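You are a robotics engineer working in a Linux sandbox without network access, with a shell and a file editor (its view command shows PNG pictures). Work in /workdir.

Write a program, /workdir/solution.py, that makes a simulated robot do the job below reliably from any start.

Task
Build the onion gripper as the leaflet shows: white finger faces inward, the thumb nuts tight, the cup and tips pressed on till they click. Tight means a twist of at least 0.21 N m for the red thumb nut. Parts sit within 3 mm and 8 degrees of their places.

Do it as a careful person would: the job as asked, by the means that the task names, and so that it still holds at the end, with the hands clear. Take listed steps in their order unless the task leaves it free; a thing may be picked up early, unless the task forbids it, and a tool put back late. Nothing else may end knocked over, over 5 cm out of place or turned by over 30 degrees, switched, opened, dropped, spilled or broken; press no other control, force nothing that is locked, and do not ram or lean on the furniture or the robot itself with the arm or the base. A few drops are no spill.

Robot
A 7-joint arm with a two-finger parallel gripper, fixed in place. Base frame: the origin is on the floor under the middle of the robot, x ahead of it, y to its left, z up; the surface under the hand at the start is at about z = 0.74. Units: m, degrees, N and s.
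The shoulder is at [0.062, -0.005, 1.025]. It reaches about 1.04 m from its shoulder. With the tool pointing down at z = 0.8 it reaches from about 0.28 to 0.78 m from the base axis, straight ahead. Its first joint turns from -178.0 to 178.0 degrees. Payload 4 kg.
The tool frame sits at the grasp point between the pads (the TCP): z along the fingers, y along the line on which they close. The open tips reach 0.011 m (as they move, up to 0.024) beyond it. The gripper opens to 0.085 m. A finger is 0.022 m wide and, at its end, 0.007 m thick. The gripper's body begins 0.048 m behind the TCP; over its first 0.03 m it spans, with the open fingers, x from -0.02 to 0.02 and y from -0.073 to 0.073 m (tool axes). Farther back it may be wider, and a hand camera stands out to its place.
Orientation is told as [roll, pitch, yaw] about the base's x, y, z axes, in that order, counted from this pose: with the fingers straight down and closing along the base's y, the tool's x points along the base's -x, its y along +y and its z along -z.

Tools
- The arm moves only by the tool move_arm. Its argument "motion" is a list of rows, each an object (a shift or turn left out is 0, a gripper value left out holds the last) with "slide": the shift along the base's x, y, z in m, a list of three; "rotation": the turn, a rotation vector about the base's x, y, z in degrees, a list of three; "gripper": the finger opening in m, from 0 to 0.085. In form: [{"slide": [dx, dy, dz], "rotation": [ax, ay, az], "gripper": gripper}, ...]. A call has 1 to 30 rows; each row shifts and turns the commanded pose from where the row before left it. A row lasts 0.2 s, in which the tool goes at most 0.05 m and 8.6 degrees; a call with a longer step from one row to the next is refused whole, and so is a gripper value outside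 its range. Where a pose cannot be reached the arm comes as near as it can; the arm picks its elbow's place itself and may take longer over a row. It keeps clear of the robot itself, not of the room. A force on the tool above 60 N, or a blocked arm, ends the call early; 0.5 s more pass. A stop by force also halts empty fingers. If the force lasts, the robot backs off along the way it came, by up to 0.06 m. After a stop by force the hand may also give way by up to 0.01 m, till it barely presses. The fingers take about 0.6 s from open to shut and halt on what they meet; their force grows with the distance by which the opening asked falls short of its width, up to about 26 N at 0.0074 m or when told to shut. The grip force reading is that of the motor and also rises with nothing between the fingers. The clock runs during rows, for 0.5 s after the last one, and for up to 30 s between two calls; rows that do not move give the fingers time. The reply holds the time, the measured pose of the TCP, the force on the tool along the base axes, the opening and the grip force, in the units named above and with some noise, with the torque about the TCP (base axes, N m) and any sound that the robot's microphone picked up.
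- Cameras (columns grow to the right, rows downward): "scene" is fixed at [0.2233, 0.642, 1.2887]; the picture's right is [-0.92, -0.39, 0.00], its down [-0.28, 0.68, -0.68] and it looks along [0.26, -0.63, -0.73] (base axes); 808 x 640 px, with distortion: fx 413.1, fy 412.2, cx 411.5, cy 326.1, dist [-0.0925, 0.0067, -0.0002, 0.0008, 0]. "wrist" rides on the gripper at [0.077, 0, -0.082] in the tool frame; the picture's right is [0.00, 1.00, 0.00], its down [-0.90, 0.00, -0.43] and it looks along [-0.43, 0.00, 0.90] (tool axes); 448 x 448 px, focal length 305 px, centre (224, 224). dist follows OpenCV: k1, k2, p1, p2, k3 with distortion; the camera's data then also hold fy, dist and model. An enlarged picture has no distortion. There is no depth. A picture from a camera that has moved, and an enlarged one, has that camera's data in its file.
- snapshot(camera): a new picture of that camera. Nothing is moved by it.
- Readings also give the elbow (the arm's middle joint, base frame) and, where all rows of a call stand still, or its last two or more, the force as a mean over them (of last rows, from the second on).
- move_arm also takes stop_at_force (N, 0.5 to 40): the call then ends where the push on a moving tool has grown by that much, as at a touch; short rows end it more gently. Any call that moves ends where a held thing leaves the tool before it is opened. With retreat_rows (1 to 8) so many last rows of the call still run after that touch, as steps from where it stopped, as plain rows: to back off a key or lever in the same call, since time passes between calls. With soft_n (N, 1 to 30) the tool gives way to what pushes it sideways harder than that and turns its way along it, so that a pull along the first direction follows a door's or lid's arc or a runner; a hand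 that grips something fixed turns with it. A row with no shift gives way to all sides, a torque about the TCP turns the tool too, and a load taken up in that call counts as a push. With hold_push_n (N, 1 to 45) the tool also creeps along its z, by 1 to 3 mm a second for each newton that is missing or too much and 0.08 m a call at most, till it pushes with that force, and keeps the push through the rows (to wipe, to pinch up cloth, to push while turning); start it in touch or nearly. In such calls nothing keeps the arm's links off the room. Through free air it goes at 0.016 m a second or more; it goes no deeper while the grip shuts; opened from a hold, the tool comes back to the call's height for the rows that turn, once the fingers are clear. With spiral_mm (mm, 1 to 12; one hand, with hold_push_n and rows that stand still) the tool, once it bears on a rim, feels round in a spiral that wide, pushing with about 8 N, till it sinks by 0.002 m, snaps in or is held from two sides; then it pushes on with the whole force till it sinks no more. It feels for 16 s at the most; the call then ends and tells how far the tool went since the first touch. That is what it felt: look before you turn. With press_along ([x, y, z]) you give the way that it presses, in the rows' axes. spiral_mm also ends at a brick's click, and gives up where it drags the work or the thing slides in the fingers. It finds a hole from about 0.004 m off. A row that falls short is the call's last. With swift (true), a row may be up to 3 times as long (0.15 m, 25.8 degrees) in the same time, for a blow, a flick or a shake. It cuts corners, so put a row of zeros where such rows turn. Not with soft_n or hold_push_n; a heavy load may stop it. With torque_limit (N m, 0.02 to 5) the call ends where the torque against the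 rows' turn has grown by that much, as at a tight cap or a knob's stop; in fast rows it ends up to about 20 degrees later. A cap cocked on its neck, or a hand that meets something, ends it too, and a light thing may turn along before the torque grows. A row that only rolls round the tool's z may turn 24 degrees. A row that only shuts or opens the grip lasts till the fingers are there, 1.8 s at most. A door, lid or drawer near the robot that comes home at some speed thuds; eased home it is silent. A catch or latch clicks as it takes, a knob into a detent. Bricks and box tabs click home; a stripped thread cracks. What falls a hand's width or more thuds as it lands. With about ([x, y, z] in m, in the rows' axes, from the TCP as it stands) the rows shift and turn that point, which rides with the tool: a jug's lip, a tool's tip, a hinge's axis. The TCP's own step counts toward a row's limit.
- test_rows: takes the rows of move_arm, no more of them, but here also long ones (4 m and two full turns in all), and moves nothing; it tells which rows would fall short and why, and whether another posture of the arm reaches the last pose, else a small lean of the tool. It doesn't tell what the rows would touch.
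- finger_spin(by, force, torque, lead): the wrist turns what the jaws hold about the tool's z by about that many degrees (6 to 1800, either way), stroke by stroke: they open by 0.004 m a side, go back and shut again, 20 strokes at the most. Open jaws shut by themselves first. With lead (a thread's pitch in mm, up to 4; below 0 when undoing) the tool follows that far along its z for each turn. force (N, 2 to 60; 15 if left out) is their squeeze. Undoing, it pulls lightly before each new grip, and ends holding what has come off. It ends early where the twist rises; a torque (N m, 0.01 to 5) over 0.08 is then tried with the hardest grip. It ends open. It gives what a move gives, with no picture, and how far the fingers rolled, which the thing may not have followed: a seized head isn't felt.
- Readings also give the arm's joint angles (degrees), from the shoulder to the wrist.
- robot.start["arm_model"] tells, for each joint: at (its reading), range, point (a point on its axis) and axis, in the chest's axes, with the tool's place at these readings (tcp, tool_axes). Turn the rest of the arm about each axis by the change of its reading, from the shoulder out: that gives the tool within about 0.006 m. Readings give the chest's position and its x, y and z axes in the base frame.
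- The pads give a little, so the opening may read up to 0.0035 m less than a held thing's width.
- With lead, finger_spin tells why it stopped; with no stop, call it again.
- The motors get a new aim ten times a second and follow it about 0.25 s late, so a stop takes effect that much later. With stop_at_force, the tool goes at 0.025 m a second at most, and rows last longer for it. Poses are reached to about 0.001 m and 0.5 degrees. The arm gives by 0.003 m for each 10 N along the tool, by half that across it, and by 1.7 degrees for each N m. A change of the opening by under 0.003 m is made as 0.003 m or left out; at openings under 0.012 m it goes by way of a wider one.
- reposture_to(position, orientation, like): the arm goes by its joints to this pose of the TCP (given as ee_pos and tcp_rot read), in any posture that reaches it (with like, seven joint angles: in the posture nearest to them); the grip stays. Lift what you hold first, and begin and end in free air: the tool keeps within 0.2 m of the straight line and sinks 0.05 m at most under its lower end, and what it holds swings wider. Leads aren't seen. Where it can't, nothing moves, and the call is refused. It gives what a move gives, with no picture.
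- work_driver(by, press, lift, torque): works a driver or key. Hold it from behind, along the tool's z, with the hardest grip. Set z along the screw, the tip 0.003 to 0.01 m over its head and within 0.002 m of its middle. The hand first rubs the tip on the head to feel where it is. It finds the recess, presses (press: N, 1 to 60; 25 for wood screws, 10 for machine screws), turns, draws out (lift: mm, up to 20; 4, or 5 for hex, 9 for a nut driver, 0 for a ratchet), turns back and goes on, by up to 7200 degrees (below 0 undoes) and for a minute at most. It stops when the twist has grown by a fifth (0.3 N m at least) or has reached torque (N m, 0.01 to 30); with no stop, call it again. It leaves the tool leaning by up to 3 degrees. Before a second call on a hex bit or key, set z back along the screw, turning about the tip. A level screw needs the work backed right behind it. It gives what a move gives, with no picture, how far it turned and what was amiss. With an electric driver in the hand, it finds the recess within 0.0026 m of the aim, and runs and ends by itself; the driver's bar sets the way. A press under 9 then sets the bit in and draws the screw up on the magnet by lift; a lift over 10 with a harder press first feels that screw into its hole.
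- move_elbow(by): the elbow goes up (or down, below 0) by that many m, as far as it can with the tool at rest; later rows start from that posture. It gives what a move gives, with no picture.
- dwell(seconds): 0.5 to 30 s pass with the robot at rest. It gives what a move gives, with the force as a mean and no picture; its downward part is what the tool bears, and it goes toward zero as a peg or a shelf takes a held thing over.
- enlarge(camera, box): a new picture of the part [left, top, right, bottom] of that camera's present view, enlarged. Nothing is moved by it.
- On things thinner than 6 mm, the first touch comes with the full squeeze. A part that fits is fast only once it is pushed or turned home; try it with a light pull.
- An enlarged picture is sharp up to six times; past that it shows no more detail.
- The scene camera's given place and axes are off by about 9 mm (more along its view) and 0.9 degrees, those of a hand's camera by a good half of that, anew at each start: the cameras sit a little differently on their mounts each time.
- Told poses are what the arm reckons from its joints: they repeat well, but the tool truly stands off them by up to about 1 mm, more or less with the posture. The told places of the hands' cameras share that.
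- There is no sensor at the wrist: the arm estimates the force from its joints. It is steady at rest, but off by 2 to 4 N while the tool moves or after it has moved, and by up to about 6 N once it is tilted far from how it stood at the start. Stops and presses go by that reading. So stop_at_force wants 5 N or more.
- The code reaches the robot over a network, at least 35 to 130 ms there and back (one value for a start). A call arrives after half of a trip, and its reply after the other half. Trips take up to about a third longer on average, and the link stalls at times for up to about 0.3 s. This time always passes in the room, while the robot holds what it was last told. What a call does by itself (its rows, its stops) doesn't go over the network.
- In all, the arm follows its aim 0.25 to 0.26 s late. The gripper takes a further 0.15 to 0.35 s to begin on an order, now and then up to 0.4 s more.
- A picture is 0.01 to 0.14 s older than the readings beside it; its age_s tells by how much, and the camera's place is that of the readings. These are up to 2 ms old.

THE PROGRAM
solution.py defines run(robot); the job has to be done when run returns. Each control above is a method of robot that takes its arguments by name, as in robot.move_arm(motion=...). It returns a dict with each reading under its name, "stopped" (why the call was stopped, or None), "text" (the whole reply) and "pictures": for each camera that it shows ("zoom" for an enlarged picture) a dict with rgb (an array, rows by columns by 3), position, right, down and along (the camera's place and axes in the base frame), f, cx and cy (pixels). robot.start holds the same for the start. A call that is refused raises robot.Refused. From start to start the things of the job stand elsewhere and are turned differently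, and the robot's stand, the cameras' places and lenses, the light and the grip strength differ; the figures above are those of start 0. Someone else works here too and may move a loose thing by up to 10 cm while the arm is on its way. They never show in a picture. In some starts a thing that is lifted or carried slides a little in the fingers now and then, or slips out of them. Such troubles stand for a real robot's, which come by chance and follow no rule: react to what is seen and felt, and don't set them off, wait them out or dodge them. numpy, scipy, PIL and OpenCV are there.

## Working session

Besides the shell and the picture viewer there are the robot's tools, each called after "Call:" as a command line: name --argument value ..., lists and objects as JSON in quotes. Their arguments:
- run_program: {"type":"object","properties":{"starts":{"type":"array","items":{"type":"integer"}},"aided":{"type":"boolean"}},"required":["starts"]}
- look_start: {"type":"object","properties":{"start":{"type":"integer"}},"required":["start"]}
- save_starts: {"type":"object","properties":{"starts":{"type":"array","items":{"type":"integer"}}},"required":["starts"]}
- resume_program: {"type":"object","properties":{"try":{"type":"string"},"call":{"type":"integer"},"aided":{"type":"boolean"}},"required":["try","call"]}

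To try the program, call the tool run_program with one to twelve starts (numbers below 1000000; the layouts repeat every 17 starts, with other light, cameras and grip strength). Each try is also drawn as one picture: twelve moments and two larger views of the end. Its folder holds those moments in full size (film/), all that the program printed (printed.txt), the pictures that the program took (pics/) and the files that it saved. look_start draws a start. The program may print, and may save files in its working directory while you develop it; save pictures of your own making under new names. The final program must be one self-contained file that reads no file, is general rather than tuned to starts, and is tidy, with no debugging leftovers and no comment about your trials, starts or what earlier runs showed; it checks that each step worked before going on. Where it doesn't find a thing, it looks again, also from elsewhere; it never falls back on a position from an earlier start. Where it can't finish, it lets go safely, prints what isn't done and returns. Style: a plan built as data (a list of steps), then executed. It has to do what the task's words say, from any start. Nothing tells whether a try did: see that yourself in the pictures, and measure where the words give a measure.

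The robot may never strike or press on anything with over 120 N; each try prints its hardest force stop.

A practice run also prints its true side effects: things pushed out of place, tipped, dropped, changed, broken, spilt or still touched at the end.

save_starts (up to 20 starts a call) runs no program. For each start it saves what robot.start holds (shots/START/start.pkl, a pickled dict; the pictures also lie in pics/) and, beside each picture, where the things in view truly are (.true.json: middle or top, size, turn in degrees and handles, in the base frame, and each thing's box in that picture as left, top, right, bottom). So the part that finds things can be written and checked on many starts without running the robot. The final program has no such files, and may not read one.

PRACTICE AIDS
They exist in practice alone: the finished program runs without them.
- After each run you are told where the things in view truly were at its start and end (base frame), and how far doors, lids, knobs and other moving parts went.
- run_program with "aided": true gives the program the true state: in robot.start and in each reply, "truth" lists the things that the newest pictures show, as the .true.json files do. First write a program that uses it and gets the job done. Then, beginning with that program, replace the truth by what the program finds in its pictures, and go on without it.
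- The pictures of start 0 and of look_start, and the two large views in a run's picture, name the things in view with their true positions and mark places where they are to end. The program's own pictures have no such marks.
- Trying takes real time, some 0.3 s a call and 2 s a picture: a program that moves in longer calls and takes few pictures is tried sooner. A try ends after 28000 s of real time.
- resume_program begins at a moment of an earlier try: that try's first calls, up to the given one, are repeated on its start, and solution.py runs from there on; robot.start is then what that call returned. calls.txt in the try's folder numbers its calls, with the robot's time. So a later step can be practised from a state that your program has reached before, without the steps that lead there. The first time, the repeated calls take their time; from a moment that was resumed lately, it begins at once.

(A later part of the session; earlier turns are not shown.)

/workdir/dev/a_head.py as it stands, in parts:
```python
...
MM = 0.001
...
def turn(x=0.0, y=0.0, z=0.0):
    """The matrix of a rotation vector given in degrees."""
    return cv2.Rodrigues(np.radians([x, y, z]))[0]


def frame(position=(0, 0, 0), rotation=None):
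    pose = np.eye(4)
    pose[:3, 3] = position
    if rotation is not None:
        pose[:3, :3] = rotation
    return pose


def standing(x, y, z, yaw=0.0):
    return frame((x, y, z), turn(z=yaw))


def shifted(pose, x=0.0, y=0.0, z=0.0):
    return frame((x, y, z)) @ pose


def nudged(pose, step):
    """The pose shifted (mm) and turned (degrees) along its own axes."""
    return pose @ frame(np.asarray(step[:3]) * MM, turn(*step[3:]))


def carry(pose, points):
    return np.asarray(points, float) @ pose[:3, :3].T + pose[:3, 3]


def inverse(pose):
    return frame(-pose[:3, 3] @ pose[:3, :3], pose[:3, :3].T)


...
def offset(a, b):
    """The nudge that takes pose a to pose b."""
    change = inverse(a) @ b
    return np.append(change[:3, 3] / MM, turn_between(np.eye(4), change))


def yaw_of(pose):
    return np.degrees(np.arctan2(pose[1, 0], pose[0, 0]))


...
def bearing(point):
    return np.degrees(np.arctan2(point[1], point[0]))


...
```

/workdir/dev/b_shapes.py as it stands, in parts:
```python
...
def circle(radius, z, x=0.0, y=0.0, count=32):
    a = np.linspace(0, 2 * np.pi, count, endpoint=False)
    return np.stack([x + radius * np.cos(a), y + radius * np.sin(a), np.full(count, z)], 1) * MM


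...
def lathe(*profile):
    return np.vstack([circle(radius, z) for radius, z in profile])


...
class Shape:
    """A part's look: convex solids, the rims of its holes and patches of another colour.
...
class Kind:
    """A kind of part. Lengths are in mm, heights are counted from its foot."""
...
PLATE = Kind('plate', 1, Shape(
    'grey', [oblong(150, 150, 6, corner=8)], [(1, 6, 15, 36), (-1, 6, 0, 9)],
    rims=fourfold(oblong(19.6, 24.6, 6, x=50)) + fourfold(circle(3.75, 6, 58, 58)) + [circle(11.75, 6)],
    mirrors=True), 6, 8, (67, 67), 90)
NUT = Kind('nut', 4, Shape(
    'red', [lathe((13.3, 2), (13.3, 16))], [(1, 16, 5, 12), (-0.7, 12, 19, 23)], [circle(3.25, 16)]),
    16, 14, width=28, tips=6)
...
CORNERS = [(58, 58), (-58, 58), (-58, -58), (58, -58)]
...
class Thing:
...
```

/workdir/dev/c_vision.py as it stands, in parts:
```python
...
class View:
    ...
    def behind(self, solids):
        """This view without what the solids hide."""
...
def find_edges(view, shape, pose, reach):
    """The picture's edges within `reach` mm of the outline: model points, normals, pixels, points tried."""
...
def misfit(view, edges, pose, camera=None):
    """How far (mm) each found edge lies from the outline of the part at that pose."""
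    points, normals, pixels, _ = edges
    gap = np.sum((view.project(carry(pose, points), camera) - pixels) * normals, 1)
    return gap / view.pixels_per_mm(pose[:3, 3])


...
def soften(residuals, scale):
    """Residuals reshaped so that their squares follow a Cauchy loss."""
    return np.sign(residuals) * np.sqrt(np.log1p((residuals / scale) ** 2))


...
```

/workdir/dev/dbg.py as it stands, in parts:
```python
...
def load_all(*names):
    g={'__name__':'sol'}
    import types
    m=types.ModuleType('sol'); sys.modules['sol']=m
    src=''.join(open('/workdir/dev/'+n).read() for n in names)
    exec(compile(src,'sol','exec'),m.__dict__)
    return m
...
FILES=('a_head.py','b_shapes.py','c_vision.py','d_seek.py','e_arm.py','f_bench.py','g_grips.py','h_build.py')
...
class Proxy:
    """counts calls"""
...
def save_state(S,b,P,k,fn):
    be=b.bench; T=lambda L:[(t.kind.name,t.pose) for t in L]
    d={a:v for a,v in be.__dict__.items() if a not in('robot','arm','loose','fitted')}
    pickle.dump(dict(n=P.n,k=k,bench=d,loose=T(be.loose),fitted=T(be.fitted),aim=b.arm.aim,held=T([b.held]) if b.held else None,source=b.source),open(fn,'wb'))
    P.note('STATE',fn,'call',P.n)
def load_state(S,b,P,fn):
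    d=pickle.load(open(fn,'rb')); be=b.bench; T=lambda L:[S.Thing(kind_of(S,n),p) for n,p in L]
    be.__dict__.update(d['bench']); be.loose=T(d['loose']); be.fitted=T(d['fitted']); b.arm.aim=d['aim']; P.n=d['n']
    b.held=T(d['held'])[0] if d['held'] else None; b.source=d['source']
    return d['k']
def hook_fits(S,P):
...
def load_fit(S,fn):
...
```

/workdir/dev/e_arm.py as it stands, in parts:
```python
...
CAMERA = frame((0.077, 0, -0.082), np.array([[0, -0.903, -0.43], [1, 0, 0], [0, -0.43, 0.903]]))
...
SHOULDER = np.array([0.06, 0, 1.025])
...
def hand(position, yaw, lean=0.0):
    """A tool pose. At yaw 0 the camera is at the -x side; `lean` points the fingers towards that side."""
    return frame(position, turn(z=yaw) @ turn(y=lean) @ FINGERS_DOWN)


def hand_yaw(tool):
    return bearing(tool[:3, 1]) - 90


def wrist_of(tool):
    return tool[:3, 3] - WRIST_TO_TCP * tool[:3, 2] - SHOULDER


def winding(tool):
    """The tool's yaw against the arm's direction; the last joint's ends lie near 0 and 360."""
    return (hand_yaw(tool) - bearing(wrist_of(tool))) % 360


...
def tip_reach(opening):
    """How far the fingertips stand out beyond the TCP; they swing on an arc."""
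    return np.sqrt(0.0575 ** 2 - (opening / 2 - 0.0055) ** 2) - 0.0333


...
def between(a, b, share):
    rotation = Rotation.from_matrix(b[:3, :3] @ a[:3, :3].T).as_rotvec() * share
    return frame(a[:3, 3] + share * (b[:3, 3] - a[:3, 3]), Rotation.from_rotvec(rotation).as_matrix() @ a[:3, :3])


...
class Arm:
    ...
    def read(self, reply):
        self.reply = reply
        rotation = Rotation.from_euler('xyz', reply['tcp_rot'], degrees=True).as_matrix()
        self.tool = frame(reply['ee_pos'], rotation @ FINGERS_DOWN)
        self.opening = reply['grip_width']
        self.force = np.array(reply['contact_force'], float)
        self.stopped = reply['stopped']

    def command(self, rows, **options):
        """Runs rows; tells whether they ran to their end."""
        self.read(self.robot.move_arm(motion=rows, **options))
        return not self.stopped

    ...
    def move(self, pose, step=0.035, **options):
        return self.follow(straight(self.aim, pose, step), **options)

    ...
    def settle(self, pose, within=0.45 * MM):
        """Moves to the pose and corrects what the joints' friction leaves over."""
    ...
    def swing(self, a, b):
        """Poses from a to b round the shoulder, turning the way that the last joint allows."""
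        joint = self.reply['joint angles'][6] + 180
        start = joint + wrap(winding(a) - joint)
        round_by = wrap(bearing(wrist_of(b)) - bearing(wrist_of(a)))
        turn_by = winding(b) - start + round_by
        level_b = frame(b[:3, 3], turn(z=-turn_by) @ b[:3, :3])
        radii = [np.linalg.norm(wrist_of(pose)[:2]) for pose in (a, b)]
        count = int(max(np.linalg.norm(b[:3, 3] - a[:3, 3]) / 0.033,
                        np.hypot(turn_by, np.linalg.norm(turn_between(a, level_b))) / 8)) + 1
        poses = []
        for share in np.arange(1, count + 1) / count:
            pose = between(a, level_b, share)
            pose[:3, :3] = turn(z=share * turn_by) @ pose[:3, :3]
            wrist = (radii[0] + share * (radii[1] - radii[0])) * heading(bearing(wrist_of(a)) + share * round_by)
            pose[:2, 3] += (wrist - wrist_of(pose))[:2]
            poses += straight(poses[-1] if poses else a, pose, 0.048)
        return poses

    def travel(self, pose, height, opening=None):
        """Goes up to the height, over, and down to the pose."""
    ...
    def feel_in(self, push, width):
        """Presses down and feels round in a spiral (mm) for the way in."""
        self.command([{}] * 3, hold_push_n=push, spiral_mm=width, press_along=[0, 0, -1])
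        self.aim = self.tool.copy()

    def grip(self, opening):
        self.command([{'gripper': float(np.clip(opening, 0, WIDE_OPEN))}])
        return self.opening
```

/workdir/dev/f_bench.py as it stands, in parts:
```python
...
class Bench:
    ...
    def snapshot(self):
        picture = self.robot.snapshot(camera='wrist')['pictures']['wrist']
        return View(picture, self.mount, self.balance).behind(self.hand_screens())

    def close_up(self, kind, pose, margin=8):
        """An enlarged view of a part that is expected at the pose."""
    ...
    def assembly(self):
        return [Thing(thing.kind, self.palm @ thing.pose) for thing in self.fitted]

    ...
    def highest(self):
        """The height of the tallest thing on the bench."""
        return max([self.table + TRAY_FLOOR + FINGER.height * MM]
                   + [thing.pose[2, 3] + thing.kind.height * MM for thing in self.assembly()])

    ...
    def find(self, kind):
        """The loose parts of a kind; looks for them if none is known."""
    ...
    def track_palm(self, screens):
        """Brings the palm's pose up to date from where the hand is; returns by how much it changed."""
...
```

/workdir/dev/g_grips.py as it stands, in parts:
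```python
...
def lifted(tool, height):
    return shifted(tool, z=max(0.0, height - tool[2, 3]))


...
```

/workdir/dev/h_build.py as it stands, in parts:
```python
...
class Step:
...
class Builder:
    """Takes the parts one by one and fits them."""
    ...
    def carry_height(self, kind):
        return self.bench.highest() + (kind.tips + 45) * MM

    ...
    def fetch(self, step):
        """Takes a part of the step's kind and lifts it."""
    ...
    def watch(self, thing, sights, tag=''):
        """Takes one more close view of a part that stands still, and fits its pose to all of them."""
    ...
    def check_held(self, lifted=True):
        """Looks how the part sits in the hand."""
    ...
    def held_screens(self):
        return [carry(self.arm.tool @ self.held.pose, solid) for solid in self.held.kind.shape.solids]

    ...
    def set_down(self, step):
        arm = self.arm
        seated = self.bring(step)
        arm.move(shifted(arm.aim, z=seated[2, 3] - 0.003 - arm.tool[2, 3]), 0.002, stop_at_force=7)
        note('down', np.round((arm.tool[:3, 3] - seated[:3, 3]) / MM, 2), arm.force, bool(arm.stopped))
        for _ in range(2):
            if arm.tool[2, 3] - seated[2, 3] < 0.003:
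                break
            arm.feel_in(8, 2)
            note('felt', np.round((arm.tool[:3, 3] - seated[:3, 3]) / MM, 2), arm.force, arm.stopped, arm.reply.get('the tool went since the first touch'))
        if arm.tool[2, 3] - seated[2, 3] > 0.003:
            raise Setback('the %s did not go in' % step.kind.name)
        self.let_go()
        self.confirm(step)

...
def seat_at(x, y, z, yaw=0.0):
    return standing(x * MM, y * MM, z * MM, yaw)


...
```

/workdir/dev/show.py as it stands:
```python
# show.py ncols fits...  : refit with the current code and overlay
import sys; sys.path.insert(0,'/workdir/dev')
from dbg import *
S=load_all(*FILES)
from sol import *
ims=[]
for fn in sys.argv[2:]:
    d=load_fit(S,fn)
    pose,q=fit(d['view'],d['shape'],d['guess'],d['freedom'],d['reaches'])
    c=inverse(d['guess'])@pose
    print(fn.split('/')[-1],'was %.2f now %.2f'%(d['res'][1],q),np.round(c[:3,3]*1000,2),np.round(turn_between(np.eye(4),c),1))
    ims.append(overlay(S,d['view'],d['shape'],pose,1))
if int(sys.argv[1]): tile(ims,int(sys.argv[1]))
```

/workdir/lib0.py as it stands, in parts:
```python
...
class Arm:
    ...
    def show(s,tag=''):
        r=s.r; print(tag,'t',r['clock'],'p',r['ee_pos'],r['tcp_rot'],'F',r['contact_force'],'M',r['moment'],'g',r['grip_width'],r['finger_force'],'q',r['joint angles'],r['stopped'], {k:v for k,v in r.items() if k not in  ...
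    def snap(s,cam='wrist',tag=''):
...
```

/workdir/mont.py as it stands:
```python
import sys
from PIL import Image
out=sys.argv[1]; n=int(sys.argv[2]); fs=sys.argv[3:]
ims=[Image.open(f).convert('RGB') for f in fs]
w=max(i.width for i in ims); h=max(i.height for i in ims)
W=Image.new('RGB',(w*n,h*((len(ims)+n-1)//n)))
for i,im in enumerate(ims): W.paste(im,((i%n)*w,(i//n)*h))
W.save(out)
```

View /workdir/runs/012_start3/film/11_290s.png

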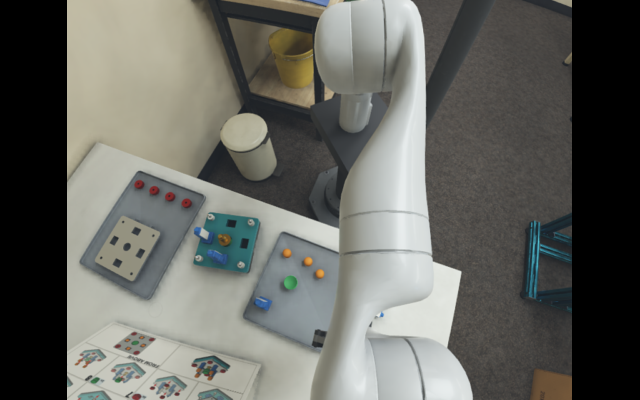

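```bash
cd /workdir; cat > dev/head.py <<'E'
import sys; sys.path.insert(0,'/workdir/dev')
from dbg import *
import traceback, os
S=load_all(*FILES)
from sol import *
def begin(robot,state):
    P=Proxy(robot); S.note=P.note; b=Builder(P); P.builder=b; hook_fits(S,P); load_state(S,b,P,state); return P,b,b.arm,b.bench,P.note
E
cat > solution.py <<'E'
exec(open('/workdir/dev/head.py').read())
def run(robot):
    P,b,arm,bench,note=begin(robot,'/workdir/runs/012_start13/state09.pkl')
    thing=bench.find(PLATE)[0]; note(thing.pose[:3,3],yaw_of(thing.pose))
    op=0.075
    def grip_for(yaw): return standing(0,0,0,yaw)@hand((0,0.0035+op/2,0.002+tip_reach(op)),0)
    yaw=min((0,90,180,270),key=lambda y:abs(winding(thing.pose@grip_for(y))-180)); g=grip_for(yaw)
    H=bench.highest()+0.045
    arm.travel(lifted(thing.pose@g,H),H,op); note('opening',arm.opening)
    sights=[]
    b.watch(thing,sights,'A')
    arm.move(shifted(thing.pose@g,z=0.04)); b.watch(thing,sights,'B')
    arm.move(shifted(thing.pose@g,z=0.008)); b.watch(thing,sights,'C')
    arm.settle(shifted(thing.pose@g,z=0.006),0.3*MM)
    note('settled',np.round(offset(thing.pose@g,arm.tool),2),arm.opening)
    arm.move(shifted(arm.aim,z=-0.009),0.001,stop_at_force=6)
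    note('down',np.round(offset(thing.pose@g,arm.tool),2),arm.force,arm.stopped)
    bench.close_up(Kind('x',1,Shape('grey',[circle(12,6)],[]),6,12),thing.pose)
    save_state(S,b,P,9,'a.pkl'); pickle.dump((thing.pose,g),open('g.pkl','wb'))
    if arm.tool[2,3]-(thing.pose@g)[2,3]>0.002:
        arm.feel_in(6,1.5); note('felt',np.round(offset(thing.pose@g,arm.tool),2),arm.force,arm.stopped,arm.reply.get('the tool went since the first touch'))
        bench.close_up(Kind('x',1,Shape('grey',[circle(12,6)],[]),6,12),thing.pose)
    note('grip',arm.grip(0.06),arm.force)
    arm.move(shifted(arm.aim,z=0.02),0.005); note(arm.stopped,arm.opening,arm.force)
    r=P.dwell(seconds=1); note(r['mean force'])
    bench.snapshot()
E
```

```text
(no output)
```

Call:
resume_program --try "012_start13" --call 261

```text
start 13: the program ran to its end; ended at 353 s after 18 calls; force stops 0; side effects: grip plate is still touched; picture: runs/013_start13/film.png
truly, at the start (base frame, m): gripper palm middle [0.473, 0.261, 0.774], turned -165.0 degrees; bellows finger middle [0.302, 0.524, 0.791], turned 126.0 degrees; bellows finger middle [0.215, 0.545, 0.791], turned 45.0 degrees; bellows finger middle [0.346, 0.486, 0.791], turned -47.0 degrees; bellows finger middle [0.389, 0.441, 0.791], turned -47.0 degrees; spacer sleeve middle [0.551, 0.111, 0.751], turned -45.0 degrees; spacer sleeve middle [0.595, 0.067, 0.751], turned -45.0 degrees; spacer sleeve middle [0.639, 0.023, 0.751], turned -45.0 degrees; spacer sleeve middle [0.681, -0.046, 0.751], turned -133.0 degrees; suction stem middle [0.239, 0.496, 0.775], turned -47.0 degrees; clamp plate middle [0.705, 0.133, 0.761], turned -45.0 degrees; red thumb nut middle [0.511, 0.069, 0.752], turned -45.0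 degrees; finger tip middle [0.266, 0.457, 0.756], turned 67.0 degrees; red thumb nut middle [0.554, 0.026, 0.752], turned -45.0 degrees; finger tip middle [0.19, 0.483, 0.756], turned -37.0 degrees; red thumb nut middle [0.598, -0.018, 0.752], turned -45.0 degrees
truly, at the end (base frame, m): gripper palm middle [0.473, 0.261, 0.774], turned -165.0 degrees; bellows finger middle [0.425, 0.248, 0.811], turned 105.0 degrees; bellows finger middle [0.461, 0.309, 0.811], turned 15.0 degrees; bellows finger middle [0.522, 0.274, 0.811], turned -75.0 degrees; bellows finger middle [0.486, 0.213, 0.811], turned -165.0 degrees; spacer sleeve middle [0.544, 0.22, 0.783], turned -50.0 degrees; spacer sleeve middle [0.431, 0.19, 0.783], turned -17.0 degrees; spacer sleeve middle [0.515, 0.332, 0.783], turned -15.0 degrees; spacer sleeve middle [0.402, 0.303, 0.783], turned -87.0 degrees; suction stem middle [0.473, 0.261, 0.795], turned -167.0 degrees; clamp plate middle [0.703, 0.134, 0.781], turned -45.0 degrees; red thumb nut middle [0.511, 0.069, 0.752], turned -45.0 degrees; finger tip middle [0.266, 0.457, 0.756], turned 67.0 degrees; red thumb nut middle [0.554, 0.026, 0.752], turned -45.0 degrees; finger tip middle [0.19, 0.483, 0.756], turned -37.0 degrees; red thumb nut middle [0.598, -0.018, 0.752], turned -45.0 degrees
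```

```bash
cd /workdir; R=$(ls -d runs/* | tail -1); cut -c1-170 $R/notes.txt; python mont.py pics/a.png 3 $(ls $R/pics/*.png | tail -3)
```

```text
[261 0s] [0.70386797 0.1319692  0.75826574] -44.95536416218353
[263 339s] opening 0.0751
[264 339s] watch A plate [704.5 132.3 758.3] -44.9 single [0.  0.  0.1] 1.0
[266 341s] watch B plate [704.5 132.2 758.4] -44.9 single [ 0.  -0.1 -0. ] 1.0
[268 342s] watch C plate [704.6 132.2 758.4] -44.9 single [ 0.2 -0.1 -0.1] 1.0
[273 346s] settled [ 0.16 -0.03 -5.94 -0.   -0.2  -0.03] 0.0751
[274 349s] down [-0.12  0.39  3.56 -0.   -0.2  -0.13] [1.2 0.1 0.4] None
[275 349s] STATE a.pkl call 275
[276 350s] grip 0.0629 [ 0.8 -0.4  2.5]
[277 352s] None 0.0629 [ 0.4 -1.5 -3. ]
[278 353s] [0.45, -1.39, -2.91]
```

View /workdir/pics/a.png

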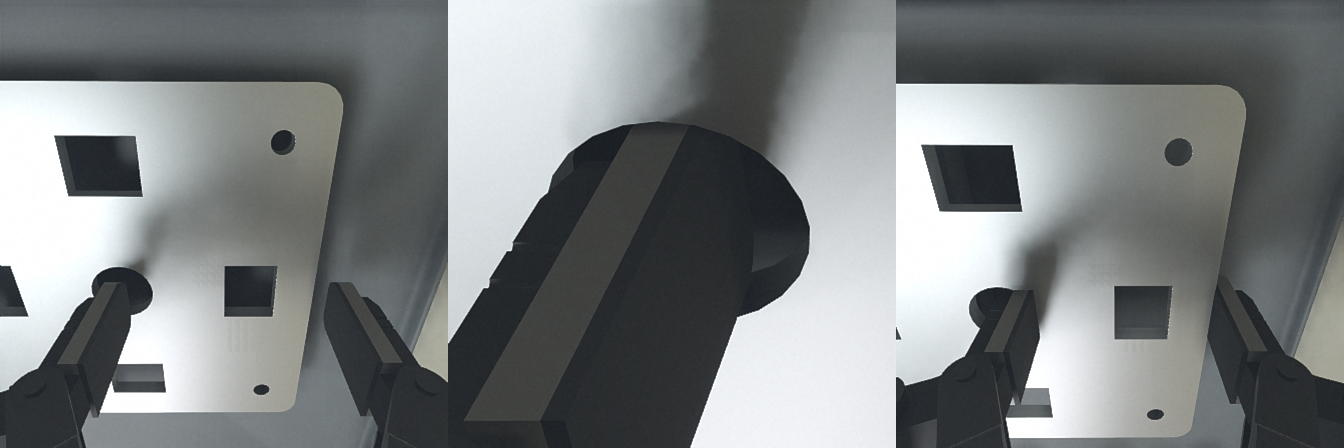

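```bash
cd /workdir; cat > dev/t11.py <<'E'
import sys; sys.path.insert(0,'/workdir/dev')
from dbg import *
S=load_all(*FILES)
from sol import *
import json,glob
for s in range(17):
    T=json.load(open(glob.glob('/workdir/shots/%d/pics/*scene*.true.json'%s)[0]))['things']
    g=lambda n:[standing(*t['centre'][:2],t['foot_top_z'][0],t['yaw']) for t in T if t['name']==n]
    palm=g('gripper palm')[0]
    if not g('clamp plate'): print(s,'noplate'); continue
    pl=g('clamp plate')[0]; out=[]
    nuts=np.mean([n[:3,3] for n in g('red thumb nut')],0) if g('red thumb nut') else np.zeros(3)
    for yaw in (0,90,180,270):
        best=None
        for a in range(-12,13):
            for b in range(0,16):
                t=pl@standing(0,0,0,yaw)@frame((0,0.0434,0),turn(x=-b)@turn(y=a))@hand((0,0,tip_reach(.063)-0.004),0)
                if np.linalg.norm(wrist_of(t))<0.722:
                    c=max(abs(a)/6,b/10)
                    if best is None or c<best[0]: best=(round(c,2),a,b)
        if best: out.append((best,yaw,int(round(carry(inverse(pl@standing(0,0,0,yaw)),nuts)[1]*1000))))
    studs=carry(palm,[[x*MM,y*MM,0] for x,y in CORNERS])
    print(s,np.round(pl[:2,3],3),round(yaw_of(pl)),sorted(out)[:2],'palm',np.round(palm[:2,3],2),'far stud %.3f'%np.linalg.norm(studs[:,:2]-SHOULDER[:2],axis=1).max())
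E
python dev/t11.py
```

```text
0 [0.705 0.133] -45 [((0.0, 0, 0), 0, -182), ((0.0, 0, 0), 90, 31)] palm [0.47 0.24] far stud 0.530
1 [0.74  0.168] -45 [((0.0, 0, 0), 90, 30), ((0.0, 0, 0), 180, 182)] palm [0.46 0.26] far stud 0.547
2 [0.811 0.168] -45 [((0.3, 0, 3), 180, 182), ((0.5, -3, 5), 90, 31)] palm [0.57 0.3 ] far stud 0.654
3 [0.846 0.133] -45 [((0.7, 4, 7), 180, 182), ((1.0, -6, 9), 90, 30)] palm [0.57 0.24] far stud 0.642
4 [0.705 0.133] -45 [((0.0, 0, 0), 0, -182), ((0.0, 0, 0), 90, 31)] palm [0.41 0.22] far stud 0.487
5 [0.811 0.168] -45 [((0.3, 0, 3), 180, 182), ((0.5, -3, 5), 90, 31)] palm [0.6 0.3] far stud 0.689
6 [0.776 0.135] -43 [((0.0, 0, 0), 90, 31), ((0.0, 0, 0), 180, 182)] palm [0.46 0.21] far stud 0.518
7 [0.811 0.097] -45 [((0.1, 0, 1), 180, 182), ((0.3, -1, 3), 90, 31)] palm [0.52 0.17] far stud 0.565
8 [0.705 0.132] -45 [((0.0, 0, 0), 0, -182), ((0.0, 0, 0), 90, 31)] palm [0.4  0.22] far stud 0.472
9 [0.776 0.132] -45 [((0.0, 0, 0), 90, 31), ((0.0, 0, 0), 180, 182)] palm [0.54 0.25] far stud 0.618
10 [0.811 0.026] -45 [((0.1, 0, 1), 90, 31), ((0.1, 0, 1), 180, 182)] palm [0.55 0.14] far stud 0.582
11 [0.846 0.133] -45 [((0.7, 4, 7), 180, 182), ((1.0, -6, 9), 90, 30)] palm [0.59 0.25] far stud 0.668
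12 [0.764 0.194] -44 [((0.0, 0, 0), 90, 29), ((0.0, 0, 0), 180, 183)] palm [0.46 0.28] far stud 0.565
13 [0.705 0.133] -45 [((0.0, 0, 0), 0, -182), ((0.0, 0, 0), 90, 31)] palm [0.47 0.26] far stud 0.562
14 [ 0.542 -0.505] -90 [((0.0, 0, 0), 90, 0), ((0.0, 0, 0), 180, 182)] palm [ 0.46 -0.23] far stud 0.536
15 [0.882 0.097] -45 [((1.2, 7, 12), 180, 182), ((1.4, -8, 14), 90, 31)] palm [0.6  0.17] far stud 0.644
16 [0.811 0.239] -45 [((0.5, 2, 5), 180, 182), ((1.0, -6, 9), 90, 31)] palm [0.58 0.4 ] far stud 0.733
```

```bash
cd /workdir; cat > solution.py <<'E'
exec(open('/workdir/dev/head.py').read())
def run(robot):
    P,b,arm,bench,note=begin(robot,'/workdir/runs/012_start13/state09.pkl')
    thing=bench.find(PLATE)[0]
    def grip_for(yaw): return standing(0,0,0,yaw)@hand((0,0.0434,-0.005+tip_reach(.063)),0)
    yaw=min((0,90,180,270),key=lambda y:abs(winding(thing.pose@grip_for(y))-180)); g=grip_for(yaw)
    seat0=seat_at(0,0,50)
    place=min((seat0@standing(0,0,0,y) for y in (0,90,180,270)),key=lambda s:abs(winding(bench.palm@s@g)-180))
    H=bench.highest()+0.05
    arm.travel(lifted(bench.palm@place@g,H),H,0.085); bench.track_palm([]); palm1=bench.palm.copy()
    arm.travel(lifted(thing.pose@g,H),H,0.072)
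    sights=[]
    b.watch(thing,sights,'A')
    arm.move(shifted(thing.pose@g,z=0.025)); b.watch(thing,sights,'B')
    arm.settle(shifted(thing.pose@g,z=0.014))
    arm.move(shifted(arm.aim,z=-0.014),0.002,stop_at_force=7)
    note('down',np.round(offset(thing.pose@g,arm.tool),2),arm.force,arm.stopped)
    note('grip',arm.grip(0.0),arm.force)
    bench.loose.remove(thing)
    b.held=Thing(PLATE,inverse(arm.tool)@thing.pose); b.check_held(False)
    arm.move(shifted(arm.aim,z=0.02),0.005)
    seated=lambda: bench.palm@place@inverse(b.held.pose)
    over=lifted(seated(),H)
    arm.travel(over@frame((0,-0.12,0)),H)
    bench.track_palm(b.held_screens()); note('vs first',np.round(offset(palm1,bench.palm),2))
    bench.palm=palm1
    arm.move(over); b.check_held()
    arm.settle(shifted(seated(),z=0.072))
    bench.snapshot()
    arm.move(shifted(seated(),z=0.050),0.002,stop_at_force=7); note('lowered',np.round(offset(seated(),arm.tool),2),arm.force,arm.stopped)
    b.check_held()
    arm.settle(shifted(seated(),z=0.044),0.3*MM); note('lowered',np.round(offset(seated(),arm.tool),2),arm.force,arm.stopped)
    bench.snapshot()
    save_state(S,b,P,9,'a.pkl')
    arm.grip(0.069); b.held=None
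    arm.move(shifted(arm.aim,z=0.05),0.01)
    v=bench.snapshot(); seat=bench.palm@place
    v=v.behind([carry(t.pose,s) for t in bench.assembly() if t.kind in (FINGER,STEM) for s in t.kind.shape.solids[2:]])
    pose,q=fit(v,PLATE.shape,seat,[3,3,10,3,3,2],(6,3,1.5,0.8)); note('plate',np.round(offset(seat,pose),2),q)
    bench.fitted.append(Thing(PLATE,place)); save_state(S,b,P,10,'state10.pkl')
E
```

```text
(no output)
```

Call:
resume_program --try "012_start13" --call 261

```text
start 13: the program ran to its end; ended at 365 s after 26 calls; force stops 0; side effects: none; picture: runs/014_start13/film.png
truly, at the start (base frame, m): gripper palm middle [0.473, 0.261, 0.774], turned -165.0 degrees; bellows finger middle [0.302, 0.524, 0.791], turned 126.0 degrees; bellows finger middle [0.215, 0.545, 0.791], turned 45.0 degrees; bellows finger middle [0.346, 0.486, 0.791], turned -47.0 degrees; bellows finger middle [0.389, 0.441, 0.791], turned -47.0 degrees; spacer sleeve middle [0.551, 0.111, 0.751], turned -45.0 degrees; spacer sleeve middle [0.595, 0.067, 0.751], turned -45.0 degrees; spacer sleeve middle [0.639, 0.023, 0.751], turned -45.0 degrees; spacer sleeve middle [0.681, -0.046, 0.751], turned -133.0 degrees; suction stem middle [0.239, 0.496, 0.775], turned -47.0 degrees; clamp plate middle [0.705, 0.133, 0.761], turned -45.0 degrees; red thumb nut middle [0.511, 0.069, 0.752], turned -45.0 degrees; finger tip middle [0.266, 0.457, 0.756], turned 67.0 degrees; red thumb nut middle [0.554, 0.026, 0.752], turned -45.0 degrees; finger tip middle [0.19, 0.483, 0.756], turned -37.0 degrees; red thumb nut middle [0.598, -0.018, 0.752], turned -45.0 degrees
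truly, at the end (base frame, m): gripper palm middle [0.473, 0.261, 0.774], turned -165.0 degrees; bellows finger middle [0.425, 0.248, 0.811], turned 105.0 degrees; bellows finger middle [0.461, 0.309, 0.811], turned 15.0 degrees; bellows finger middle [0.521, 0.274, 0.811], turned -75.0 degrees; bellows finger middle [0.486, 0.213, 0.811], turned -165.0 degrees; suction stem middle [0.473, 0.261, 0.795], turned -167.0 degrees; clamp plate middle [0.473, 0.26, 0.793], turned -75.0 degrees; red thumb nut middle [0.511, 0.069, 0.752], turned -45.0 degrees; finger tip middle [0.266, 0.457, 0.756], turned 67.0 degrees; red thumb nut middle [0.554, 0.026, 0.752], turned -45.0 degrees; finger tip middle [0.19, 0.483, 0.756], turned -37.0 degrees; red thumb nut middle [0.598, -0.018, 0.752], turned -45.0 degrees; finger tip middle [0.244, 0.39, 0.756], turned -47.0 degrees; red thumb nut middle [0.642, -0.062, 0.752], turned -45.0 degrees; finger tip middle [0.287, 0.345, 0.756], turned -47.0 degrees; suction cup middle [0.307, 0.423, 0.759], turned -47.0 degrees
```

```bash
cd /workdir; R=$(ls -d runs/* | tail -1); cut -c1-170 $R/notes.txt; python mont.py pics/a.png 3 $(ls $R/pics/*wrist.png | tail -4 | sed -n '1p;3p;4p')
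```

```text
[264 338s] palm [-0.13 -0.18 -0.01] -0.05 1.0
[267 342s] watch A plate [704.2 132.2 758.3] -44.9 single [0.1 0.  0.4] 1.0
[269 344s] watch B plate [704.4 132.2 758.6] -44.9 single [ 0.3 -0.1 -0.2] 1.0
[271 347s] down [ 0.08 -0.11  0.24  0.    0.   -0.11] [ 1.1 -3.7  1.7] None
[272 348s] grip 0.0629 [-2.2 -2.4  2.4]
[273 348s] held plate [ 0.18  0.01  0.    0.   -0.    0.  ] 1.0 0.0629
[273 348s]     free [ 0.16 -0.06 -0.18 -0.04  0.12  0.01] 1.0
[276 354s] palm [0.38 0.18 0.15] 0.17 0.98
[276 354s] vs first [0.41 0.07 0.15 0.   0.   0.17]
[278 356s] held plate [ 0.07  0.47  0.    0.   -0.    0.02] 0.97 0.0629
[278 356s]     free [ 0.06  0.46  0.01 -0.11  0.05  0.02] 0.98
[281 361s] lowered [  0.4   -0.33 -50.56   0.15  -0.21   0.19] [-0.2 -0.5 -0.8] None
[282 361s] held plate [-0.06 -0.12 -0.   -0.   -0.    0.01] 0.94 0.0629
[282 361s]     free [-0.07 -0.19 -0.14 -0.1   0.17  0.03] 0.94
[283 362s] lowered [  0.1    0.27 -44.06   0.15   0.39   0.17] [ 1.1 -1.1 -1.9] None
[284 362s] STATE a.pkl call 284
[287 365s] plate [ 0.46 -0.24  0.28 -0.22  0.13  0.43] 0.945273631840796
[287 365s] STATE state10.pkl call 287
```

View /workdir/pics/a.png

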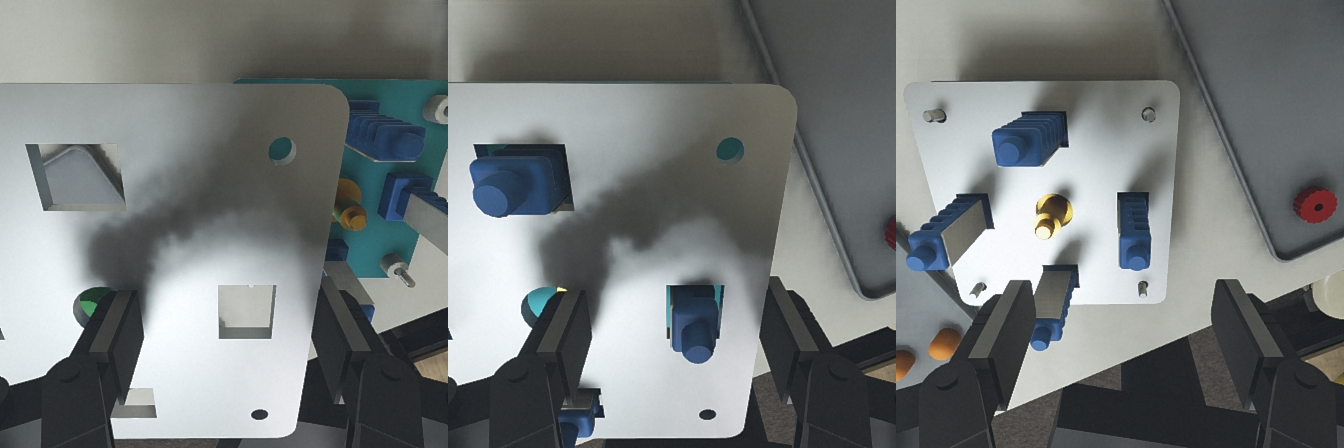

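```bash
cd /workdir; head -2 runs/014_start13/calls.txt; tail -2 runs/014_start13/calls.txt; cat > solution.py <<'E'
exec(open('/workdir/dev/head.py').read())
def run(robot):
    P,b,arm,bench,note=begin(robot,'/workdir/runs/014_start13/state10.pkl')
    step=Step('nut',NUT,seat_at(58,58,56),12,'x')
    b.fetch(step)
    seat=bench.palm@step.seat
    out=bearing(seat[:3,3]-bench.palm[:3,3])
    yaw=min((out,out+180),key=lambda y:abs(winding(hand(seat[:3,3],y))-180))
    place=standing(*seat[:3,3],yaw-hand_yaw(inverse(b.held.pose)))
    seated=lambda: place@inverse(b.held.pose)
    H=b.carry_height(NUT)
    arm.travel(lifted(seated(),H),H)
    arm.move(shifted(seated(),z=0.045),0.02); b.check_held()
    stud=bench.palm@standing(.058,.058,0)
    sh=Shape('grey',[lathe((3,57),(3,67.2),(2.2,68))],[],rims=[circle(2.2,68)],mirrors=True)
    v=bench.close_up(Kind('s',1,sh,68,3),stud).behind(b.held_screens())
    pose,q=S.fit(v,sh,stud,[2,2,0,0,0,0],(2,1,0.5)); note('stud',np.round(offset(stud,pose),2),q)
    place[:2,3]=pose[:2,3]
    arm.settle(shifted(seated(),z=0.016))
    def rep(t): note(t,np.round((arm.tool[:3,3]-seated()[:3,3])/MM,2),round(hand_yaw(arm.tool)-yaw,1),arm.force,arm.reply['moment'],arm.opening,(arm.stopped or '')[:60],[ (k,v) for k,v in arm.reply.items() if k not in STD])
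    STD=set(arm.reply)
    arm.move(shifted(arm.aim,z=-0.014),0.002,stop_at_force=7); rep('down')
    save_state(S,b,P,10,'a.pkl'); pickle.dump((place,yaw),open('g.pkl','wb'))
    bench.close_up(NUT,arm.tool@b.held.pose)
    def twist(a,**k):
        n=int(abs(a)/8)+1
        arm.command([{'rotation':[0,0,a/n]}]*n,**k); arm.aim=arm.tool.copy()
    twist(28,hold_push_n=4); rep('back')
    for i in range(4):
        twist(-56,hold_push_n=4); rep('turn')
        arm.grip(0.036); twist(56); arm.grip(0); rep('regrip')
    bench.close_up(NUT,arm.tool@b.held.pose)
E
```

```text
1 0.1 s snapshot
2 5.4 s move_arm
286 364.8 s move_arm
287 364.9 s snapshot
```

Call:
resume_program --try "014_start13" --call 287

```text
start 13: the program ran to its end; ended at 420 s after 41 calls; force stops 0; side effects: grip palm is still touched; picture: runs/015_start13/film.png
truly, at the start (base frame, m): gripper palm middle [0.473, 0.261, 0.774], turned -165.0 degrees; bellows finger middle [0.302, 0.524, 0.791], turned 126.0 degrees; bellows finger middle [0.215, 0.545, 0.791], turned 45.0 degrees; bellows finger middle [0.346, 0.486, 0.791], turned -47.0 degrees; bellows finger middle [0.389, 0.441, 0.791], turned -47.0 degrees; spacer sleeve middle [0.551, 0.111, 0.751], turned -45.0 degrees; spacer sleeve middle [0.595, 0.067, 0.751], turned -45.0 degrees; spacer sleeve middle [0.639, 0.023, 0.751], turned -45.0 degrees; spacer sleeve middle [0.681, -0.046, 0.751], turned -133.0 degrees; suction stem middle [0.239, 0.496, 0.775], turned -47.0 degrees; clamp plate middle [0.705, 0.133, 0.761], turned -45.0 degrees; red thumb nut middle [0.511, 0.069, 0.752], turned -45.0 degrees; finger tip middle [0.266, 0.457, 0.756], turned 67.0 degrees; red thumb nut middle [0.554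, 0.026, 0.752], turned -45.0 degrees; finger tip middle [0.19, 0.483, 0.756], turned -37.0 degrees; red thumb nut middle [0.598, -0.018, 0.752], turned -45.0 degrees
truly, at the end (base frame, m): gripper palm middle [0.473, 0.261, 0.774], turned -165.0 degrees; bellows finger middle [0.425, 0.249, 0.811], turned 104.0 degrees; bellows finger middle [0.461, 0.31, 0.811], turned 15.0 degrees; bellows finger middle [0.522, 0.274, 0.811], turned -75.0 degrees; bellows finger middle [0.486, 0.213, 0.811], turned -165.0 degrees; spacer sleeve middle [0.515, 0.331, 0.783], turned -17.0 degrees; suction stem middle [0.473, 0.261, 0.795], turned -167.0 degrees; clamp plate middle [0.473, 0.26, 0.793], turned -75.0 degrees; red thumb nut middle [0.511, 0.069, 0.752], turned -45.0 degrees; finger tip middle [0.266, 0.457, 0.756], turned 67.0 degrees; red thumb nut middle [0.554, 0.026, 0.752], turned -45.0 degrees; finger tip middle [0.19, 0.483, 0.756], turned -37.0 degrees; red thumb nut middle [0.54, 0.351, 0.748], turned -104.0 degrees; finger tip middle [0.244, 0.39, 0.756], turned -47.0 degrees; red thumb nut middle [0.642, -0.062, 0.752], turned -45.0 degrees; finger tip middle [0.287, 0.345, 0.756], turned -47.0 degrees
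```

```bash
cd /workdir; R=$(ls -d runs/* | tail -1); cut -c1-200 $R/notes.txt; python dev/show.py 0 $R/fits/*run_x*; python mont.py pics/a.png 3 $(ls $R/pics/*zoom.png | tail -3)
```

```text
[291 370s] watch A nut [597.4 -18.6 743.9] 0.0 single [ 0.3 -0.   0.9] 0.6
[294 375s] watch B nut [597.4 -18.6 743.8] 0.0 single [ 0.2 -0.   0.3] 0.69
[296 376s] watch C nut [597.6 -18.6 744.3] 0.0 single [-0.2  0.1 -0.1] 0.67
[300 381s] gripped nut 0.0281 29.6 lean 0.3
[301 381s] held nut [0.31 0.5  0.   0.   0.   0.  ] 0.59 0.0281
[301 381s]     free [ 3.05  0.44 -2.06 -0.08 -3.68 -0.  ] 0.7
[305 387s] held nut [-0.31 -0.47  0.    0.    0.    0.  ] 0.66 0.0281
[305 387s]     free [ 2.85 -0.32 -2.58  0.15 -3.66  0.  ] 0.79
[306 387s] stud [ 0.42 -0.05  0.    0.    0.    0.  ] 0.8775510204081632
[309 391s] down [ 0.36 -0.09  9.76] -359.8 [ 0.3 -2.3  3.1] [0.29, 0.04, -0.05] 0.0281 stopped in row 7: the force on the tool changed by as much a [('stopped in row 7', "the force on the tool changed
[309 391s] STATE a.pkl call 309
[311 393s] back [0.46 0.31 9.76] -331.9 [ 0.2 -1.1  4.7] [0.17, -0.01, 0.08] 0.0281  []
[312 395s] turn [ 0.56 -0.49  9.76] -388.2 [ 0.8 -1.1  2.9] [0.24, 0.03, -0.13] 0.0281  []
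[315 400s] regrip [ 0.36 -0.29  8.46] -332.1 [ 1.1 -1.6  1.1] [0.25, 0.09, -0.07] 0.0  [('mean force', [1.05, -1.7, 1.03])]
[316 402s] turn [0.86 0.71 4.26] -388.1 [ 0.3 -1.4  4.8] [0.15, 0.0, -0.05] 0.0  []
[319 407s] regrip [0.16 0.21 2.26] -331.9 [ 0.  -1.9  0.6] [0.36, 0.06, -0.02] 0.0047  [('mean force', [0.32, -1.03, 1.24])]
[320 408s] turn [1.46 1.01 4.16] -342.9 [0.2 0.9 1.6] [-0.03, 0.01, -0.05] 0.0 stopped in row 3: the held thing left the tool; the commande [('stopped in row 3', 'the held thing left the tool; the com
[323 412s] regrip [1.96 1.11 4.26] -286.9 [ 1.4 -1.8  0.7] [0.24, 0.13, -0.06] 0.0  [('mean force', [0.44, -0.37, 0.51])]
[324 415s] turn [2.06 1.11 4.36] -343.1 [ 1.6 -3.3  3.8] [0.48, -0.04, -0.08] 0.0  []
[327 420s] regrip [2.26 1.41 4.16] -287.2 [ 0.3 -2.3  5.9] [0.31, -0.12, -0.11] 0.0  [('mean force', [-0.43, -1.78, 2.93])]
0306_008_run_x.pkl was 0.88 now 0.88 [ 0.42 -0.05  0.  ] [0. 0. 0.]
```

View /workdir/pics/a.png

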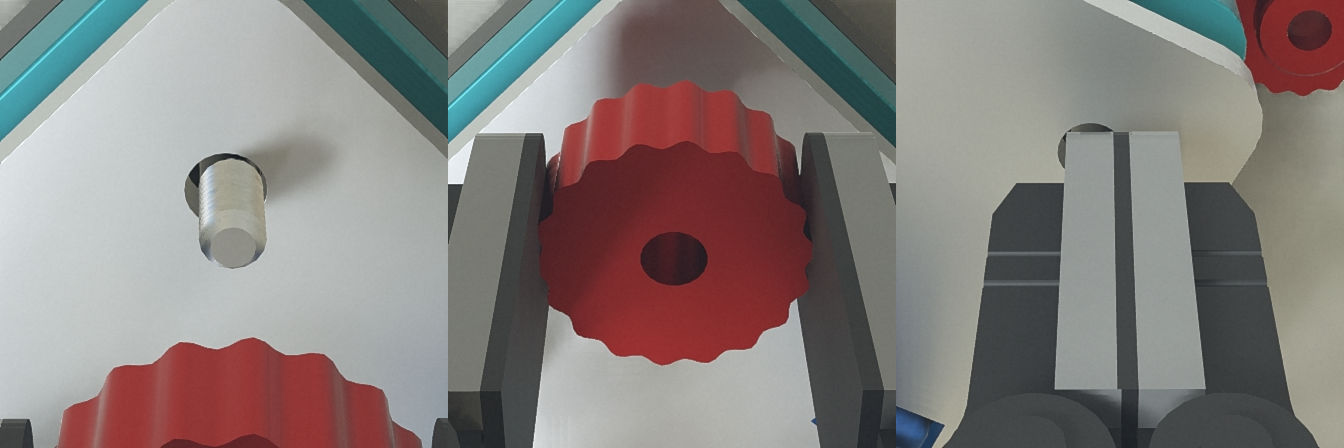

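```bash
cd /workdir; cat > solution.py <<'E'
exec(open('/workdir/dev/head.py').read())
def run(robot):
    P,b,arm,bench,note=begin(robot,'/workdir/runs/015_start13/a.pkl')
    place,yaw=pickle.load(open('/workdir/runs/015_start13/g.pkl','rb'))
    seat=place@inverse(b.held.pose)
    STD=set(k for k in arm.reply)|{'mean force'}
    def rep(t): note(t,np.round((arm.tool[:3,3]-seat[:3,3])/MM,1),arm.reply['joint angles'][6],arm.force,arm.reply['moment'][2],arm.opening,(arm.stopped or '')[:60],[ (k,v) for k,v in arm.reply.items() if k not in STD])
    def twist(a,**k):
        n=int(abs(a)/20)+1
        arm.command([{'rotation':[0,0,a/n]}]*n,**k); arm.aim=arm.tool.copy()
    note(arm.reply["joints allow a turn about the tool's z of"]); rep('start')
    r=P.snapshot(camera='wrist'); note(list(r))
    twist(190,hold_push_n=4); rep('back')
    for i in range(8):
        twist(-50,hold_push_n=6); rep('turn')
    save_state(S,b,P,10,'a.pkl')
    arm.command([{'slide':[0,0,0.001]}]*5,stop_at_force=8); rep('pull')
    bench.close_up(NUT,arm.tool@b.held.pose)
E
```

```text
(no output)
```

Call:
resume_program --try "015_start13" --call 309

```text
start 13: the program ran to its end; ended at 414 s after 12 calls; force stops 0; side effects: grip nut2 is still touched; picture: runs/016_start13/film.png
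truly, at the start (base frame, m): gripper palm middle [0.473, 0.261, 0.774], turned -165.0 degrees; bellows finger middle [0.302, 0.524, 0.791], turned 126.0 degrees; bellows finger middle [0.215, 0.545, 0.791], turned 45.0 degrees; bellows finger middle [0.346, 0.486, 0.791], turned -47.0 degrees; bellows finger middle [0.389, 0.441, 0.791], turned -47.0 degrees; spacer sleeve middle [0.551, 0.111, 0.751], turned -45.0 degrees; spacer sleeve middle [0.595, 0.067, 0.751], turned -45.0 degrees; spacer sleeve middle [0.639, 0.023, 0.751], turned -45.0 degrees; spacer sleeve middle [0.681, -0.046, 0.751], turned -133.0 degrees; suction stem middle [0.239, 0.496, 0.775], turned -47.0 degrees; clamp plate middle [0.705, 0.133, 0.761], turned -45.0 degrees; red thumb nut middle [0.511, 0.069, 0.752], turned -45.0 degrees; finger tip middle [0.266, 0.457, 0.756], turned 67.0 degrees; red thumb nut middle [0.554, 0.026, 0.752], turned -45.0 degrees; finger tip middle [0.19, 0.483, 0.756], turned -37.0 degrees; red thumb nut middle [0.598, -0.018, 0.752], turned -45.0 degrees
truly, at the end (base frame, m): gripper palm middle [0.473, 0.261, 0.774], turned -165.0 degrees; bellows finger middle [0.425, 0.248, 0.811], turned 105.0 degrees; bellows finger middle [0.461, 0.309, 0.811], turned 15.0 degrees; bellows finger middle [0.521, 0.274, 0.811], turned -75.0 degrees; bellows finger middle [0.486, 0.213, 0.811], turned -165.0 degrees; suction stem middle [0.473, 0.261, 0.795], turned -167.0 degrees; clamp plate middle [0.473, 0.26, 0.793], turned -75.0 degrees; red thumb nut middle [0.511, 0.069, 0.752], turned -45.0 degrees; finger tip middle [0.266, 0.457, 0.756], turned 67.0 degrees; red thumb nut middle [0.554, 0.026, 0.752], turned -45.0 degrees; finger tip middle [0.19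, 0.483, 0.756], turned -37.0 degrees; red thumb nut middle [0.514, 0.332, 0.809], turned 166.0 degrees; finger tip middle [0.244, 0.39, 0.756], turned -47.0 degrees; red thumb nut middle [0.642, -0.062, 0.752], turned -45.0 degrees; finger tip middle [0.287, 0.345, 0.756], turned -47.0 degrees; suction cup middle [0.307, 0.423, 0.759], turned -47.0 degrees
```

```bash
cd /workdir; R=$(ls -d runs/* | tail -1); cut -c1-250 $R/notes.txt
```

```text
[309 0s] [240.0, -190.0]
[309 0s] start [-0.   0.   9.8] 20.9 [ 0.3 -2.3  3.1] -0.05 0.0281 stopped in row 7: the force on the tool changed by as much a []
[310 0s] ['stopped', 'text', 'taken', 'pictures']
[311 397s] back [0.3 0.7 6.8] 176.6 [1.4 2.  2.1] 0.03 0.0281  []
[312 399s] turn [1.5 0.  3.4] 132.5 [3.2 1.  5.3] -0.08 0.0281  []
[313 401s] turn [ 1.1 -1.3  3.2] 88.1 [-0.9 -2.6  6.5] -0.03 0.0281  []
[314 402s] turn [ 0.2 -2.1  3. ] 43.9 [ 0.9 -2.2  6.3] 0.02 0.0281  []
[315 404s] turn [-1.1 -1.5  3. ] 0.1 [-2.1 -2.3  4.4] -0.03 0.0281  []
[316 406s] turn [-1.6 -0.7  2.6] -43.2 [-3.7 -3.2  5.4] -0.08 0.0281  []
[317 408s] turn [-1.2  0.3  2.5] -85.5 [-4.  -1.6  6. ] -0.02 0.0281  []
[318 410s] turn [0.2 0.8 2.4] -126.8 [-2.  -0.3  7.3] -0.12 0.0281  []
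[319 412s] turn [1.  0.  2.2] -167.5 [0.6 2.8 5.2] -0.02 0.0281  []
[319 412s] STATE a.pkl call 319
[320 413s] pull [1.  0.  2.3] -167.5 [ 3.7  3.6 -1.2] 0.0 0.0281  []
```

```bash
cd /workdir; cat > dev/t9.py <<'E'
import sys; sys.path.insert(0,'/workdir/dev')
from dbg import *
S=load_all(*FILES)
from sol import *
import glob
run='015_start13'
ds=[load_fit(S,f) for f in sorted(glob.glob('/workdir/runs/%s/fits/*watch_NUT*'%run))]
pose=ds[-1]['guess']
for r0,z,reach,sc in ((3.25,16,0.8,0.1),(13.3,16,1.5,1.0)):
    sh=lambda r:Shape('brass',[],[],rims=[circle(r,z,count=96)],mirrors=True)
    E=[find_edges(d['view'],sh(r0),pose,reach) for d in ds]
    def res(v):
        out=[]
        for d,e in zip(ds,E):
            p=e[0].copy(); p[:,:2]*=v[3]/r0
            out.append(soften(misfit(d['view'],(p,)+e[1:],nudged(pose,[*v[:3],0,0,0])),sc))
        return np.concatenate(out)
    r=least_squares(res,[0,0,0,r0]); print(run,r0,np.round(r.x,2),np.round(pose[:3,3]*1000+r.x[:3],2),[len(e[0]) for e in E])
for f in sorted(glob.glob('/workdir/runs/%s/fits/*NUT*'%run)):
    d=load_fit(S,f); print(f[-28:],np.round((inverse(d['tool'])@d['res'][0])[:3,3]*1000,2),np.round(offset(d['tool']@CAMERA,d['view'].told),2))
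E
python dev/t9.py; python dev/show.py 3 $(ls runs/015_start13/fits/*NUT* | sed -n '2p;3p;6p')
```

```text
015_start13 3.25 [0.13 0.09 0.32 3.31] [597.52 -18.54 744.14] [50, 61, 59]
015_start13 13.3 [ 0.21  0.08  0.3  13.59] [597.6  -18.56 744.11] [160, 160, 160]
/fits/0291_001_watch_NUT.pkl [  1.43   1.05 163.69] [-0.27  0.6  -0.49  0.    0.15  0.09]
/fits/0294_002_watch_NUT.pkl [-0.4   0.28 49.54] [ 0.2   0.3  -0.04 -0.09 -0.05  0.07]
/fits/0296_003_watch_NUT.pkl [ 0.15  0.53 30.27] [ 0.3   0.56 -0.36 -0.06 -0.06  0.09]
/0301_004_check_held_NUT.pkl [ 0.14  0.5  29.38] [ 0.36  0.52  0.14 -0.15 -0.02  0.05]
/0301_005_check_held_NUT.pkl [-2.59  0.45 31.46] [ 0.36  0.52  0.14 -0.15 -0.02  0.05]
/0305_006_check_held_NUT.pkl [ 0.46  0.03 29.38] [ 0.1   0.54  0.22 -0.04 -0.14  0.04]
/0305_007_check_held_NUT.pkl [-2.69  0.19 31.98] [ 0.1   0.54  0.22 -0.04 -0.14  0.04]
0294_002_watch_NUT.pkl was 0.69 now 0.70 [ 0.27 -0.08  0.21] [0. 0. 0.]
0296_003_watch_NUT.pkl was 0.67 now 0.67 [0.01 0.1  0.42] [0. 0. 0.]
0305_006_check_held_NUT.pkl was 0.66 now 0.67 [-0.31 -0.48 -0.  ] [0. 0. 0.]
```

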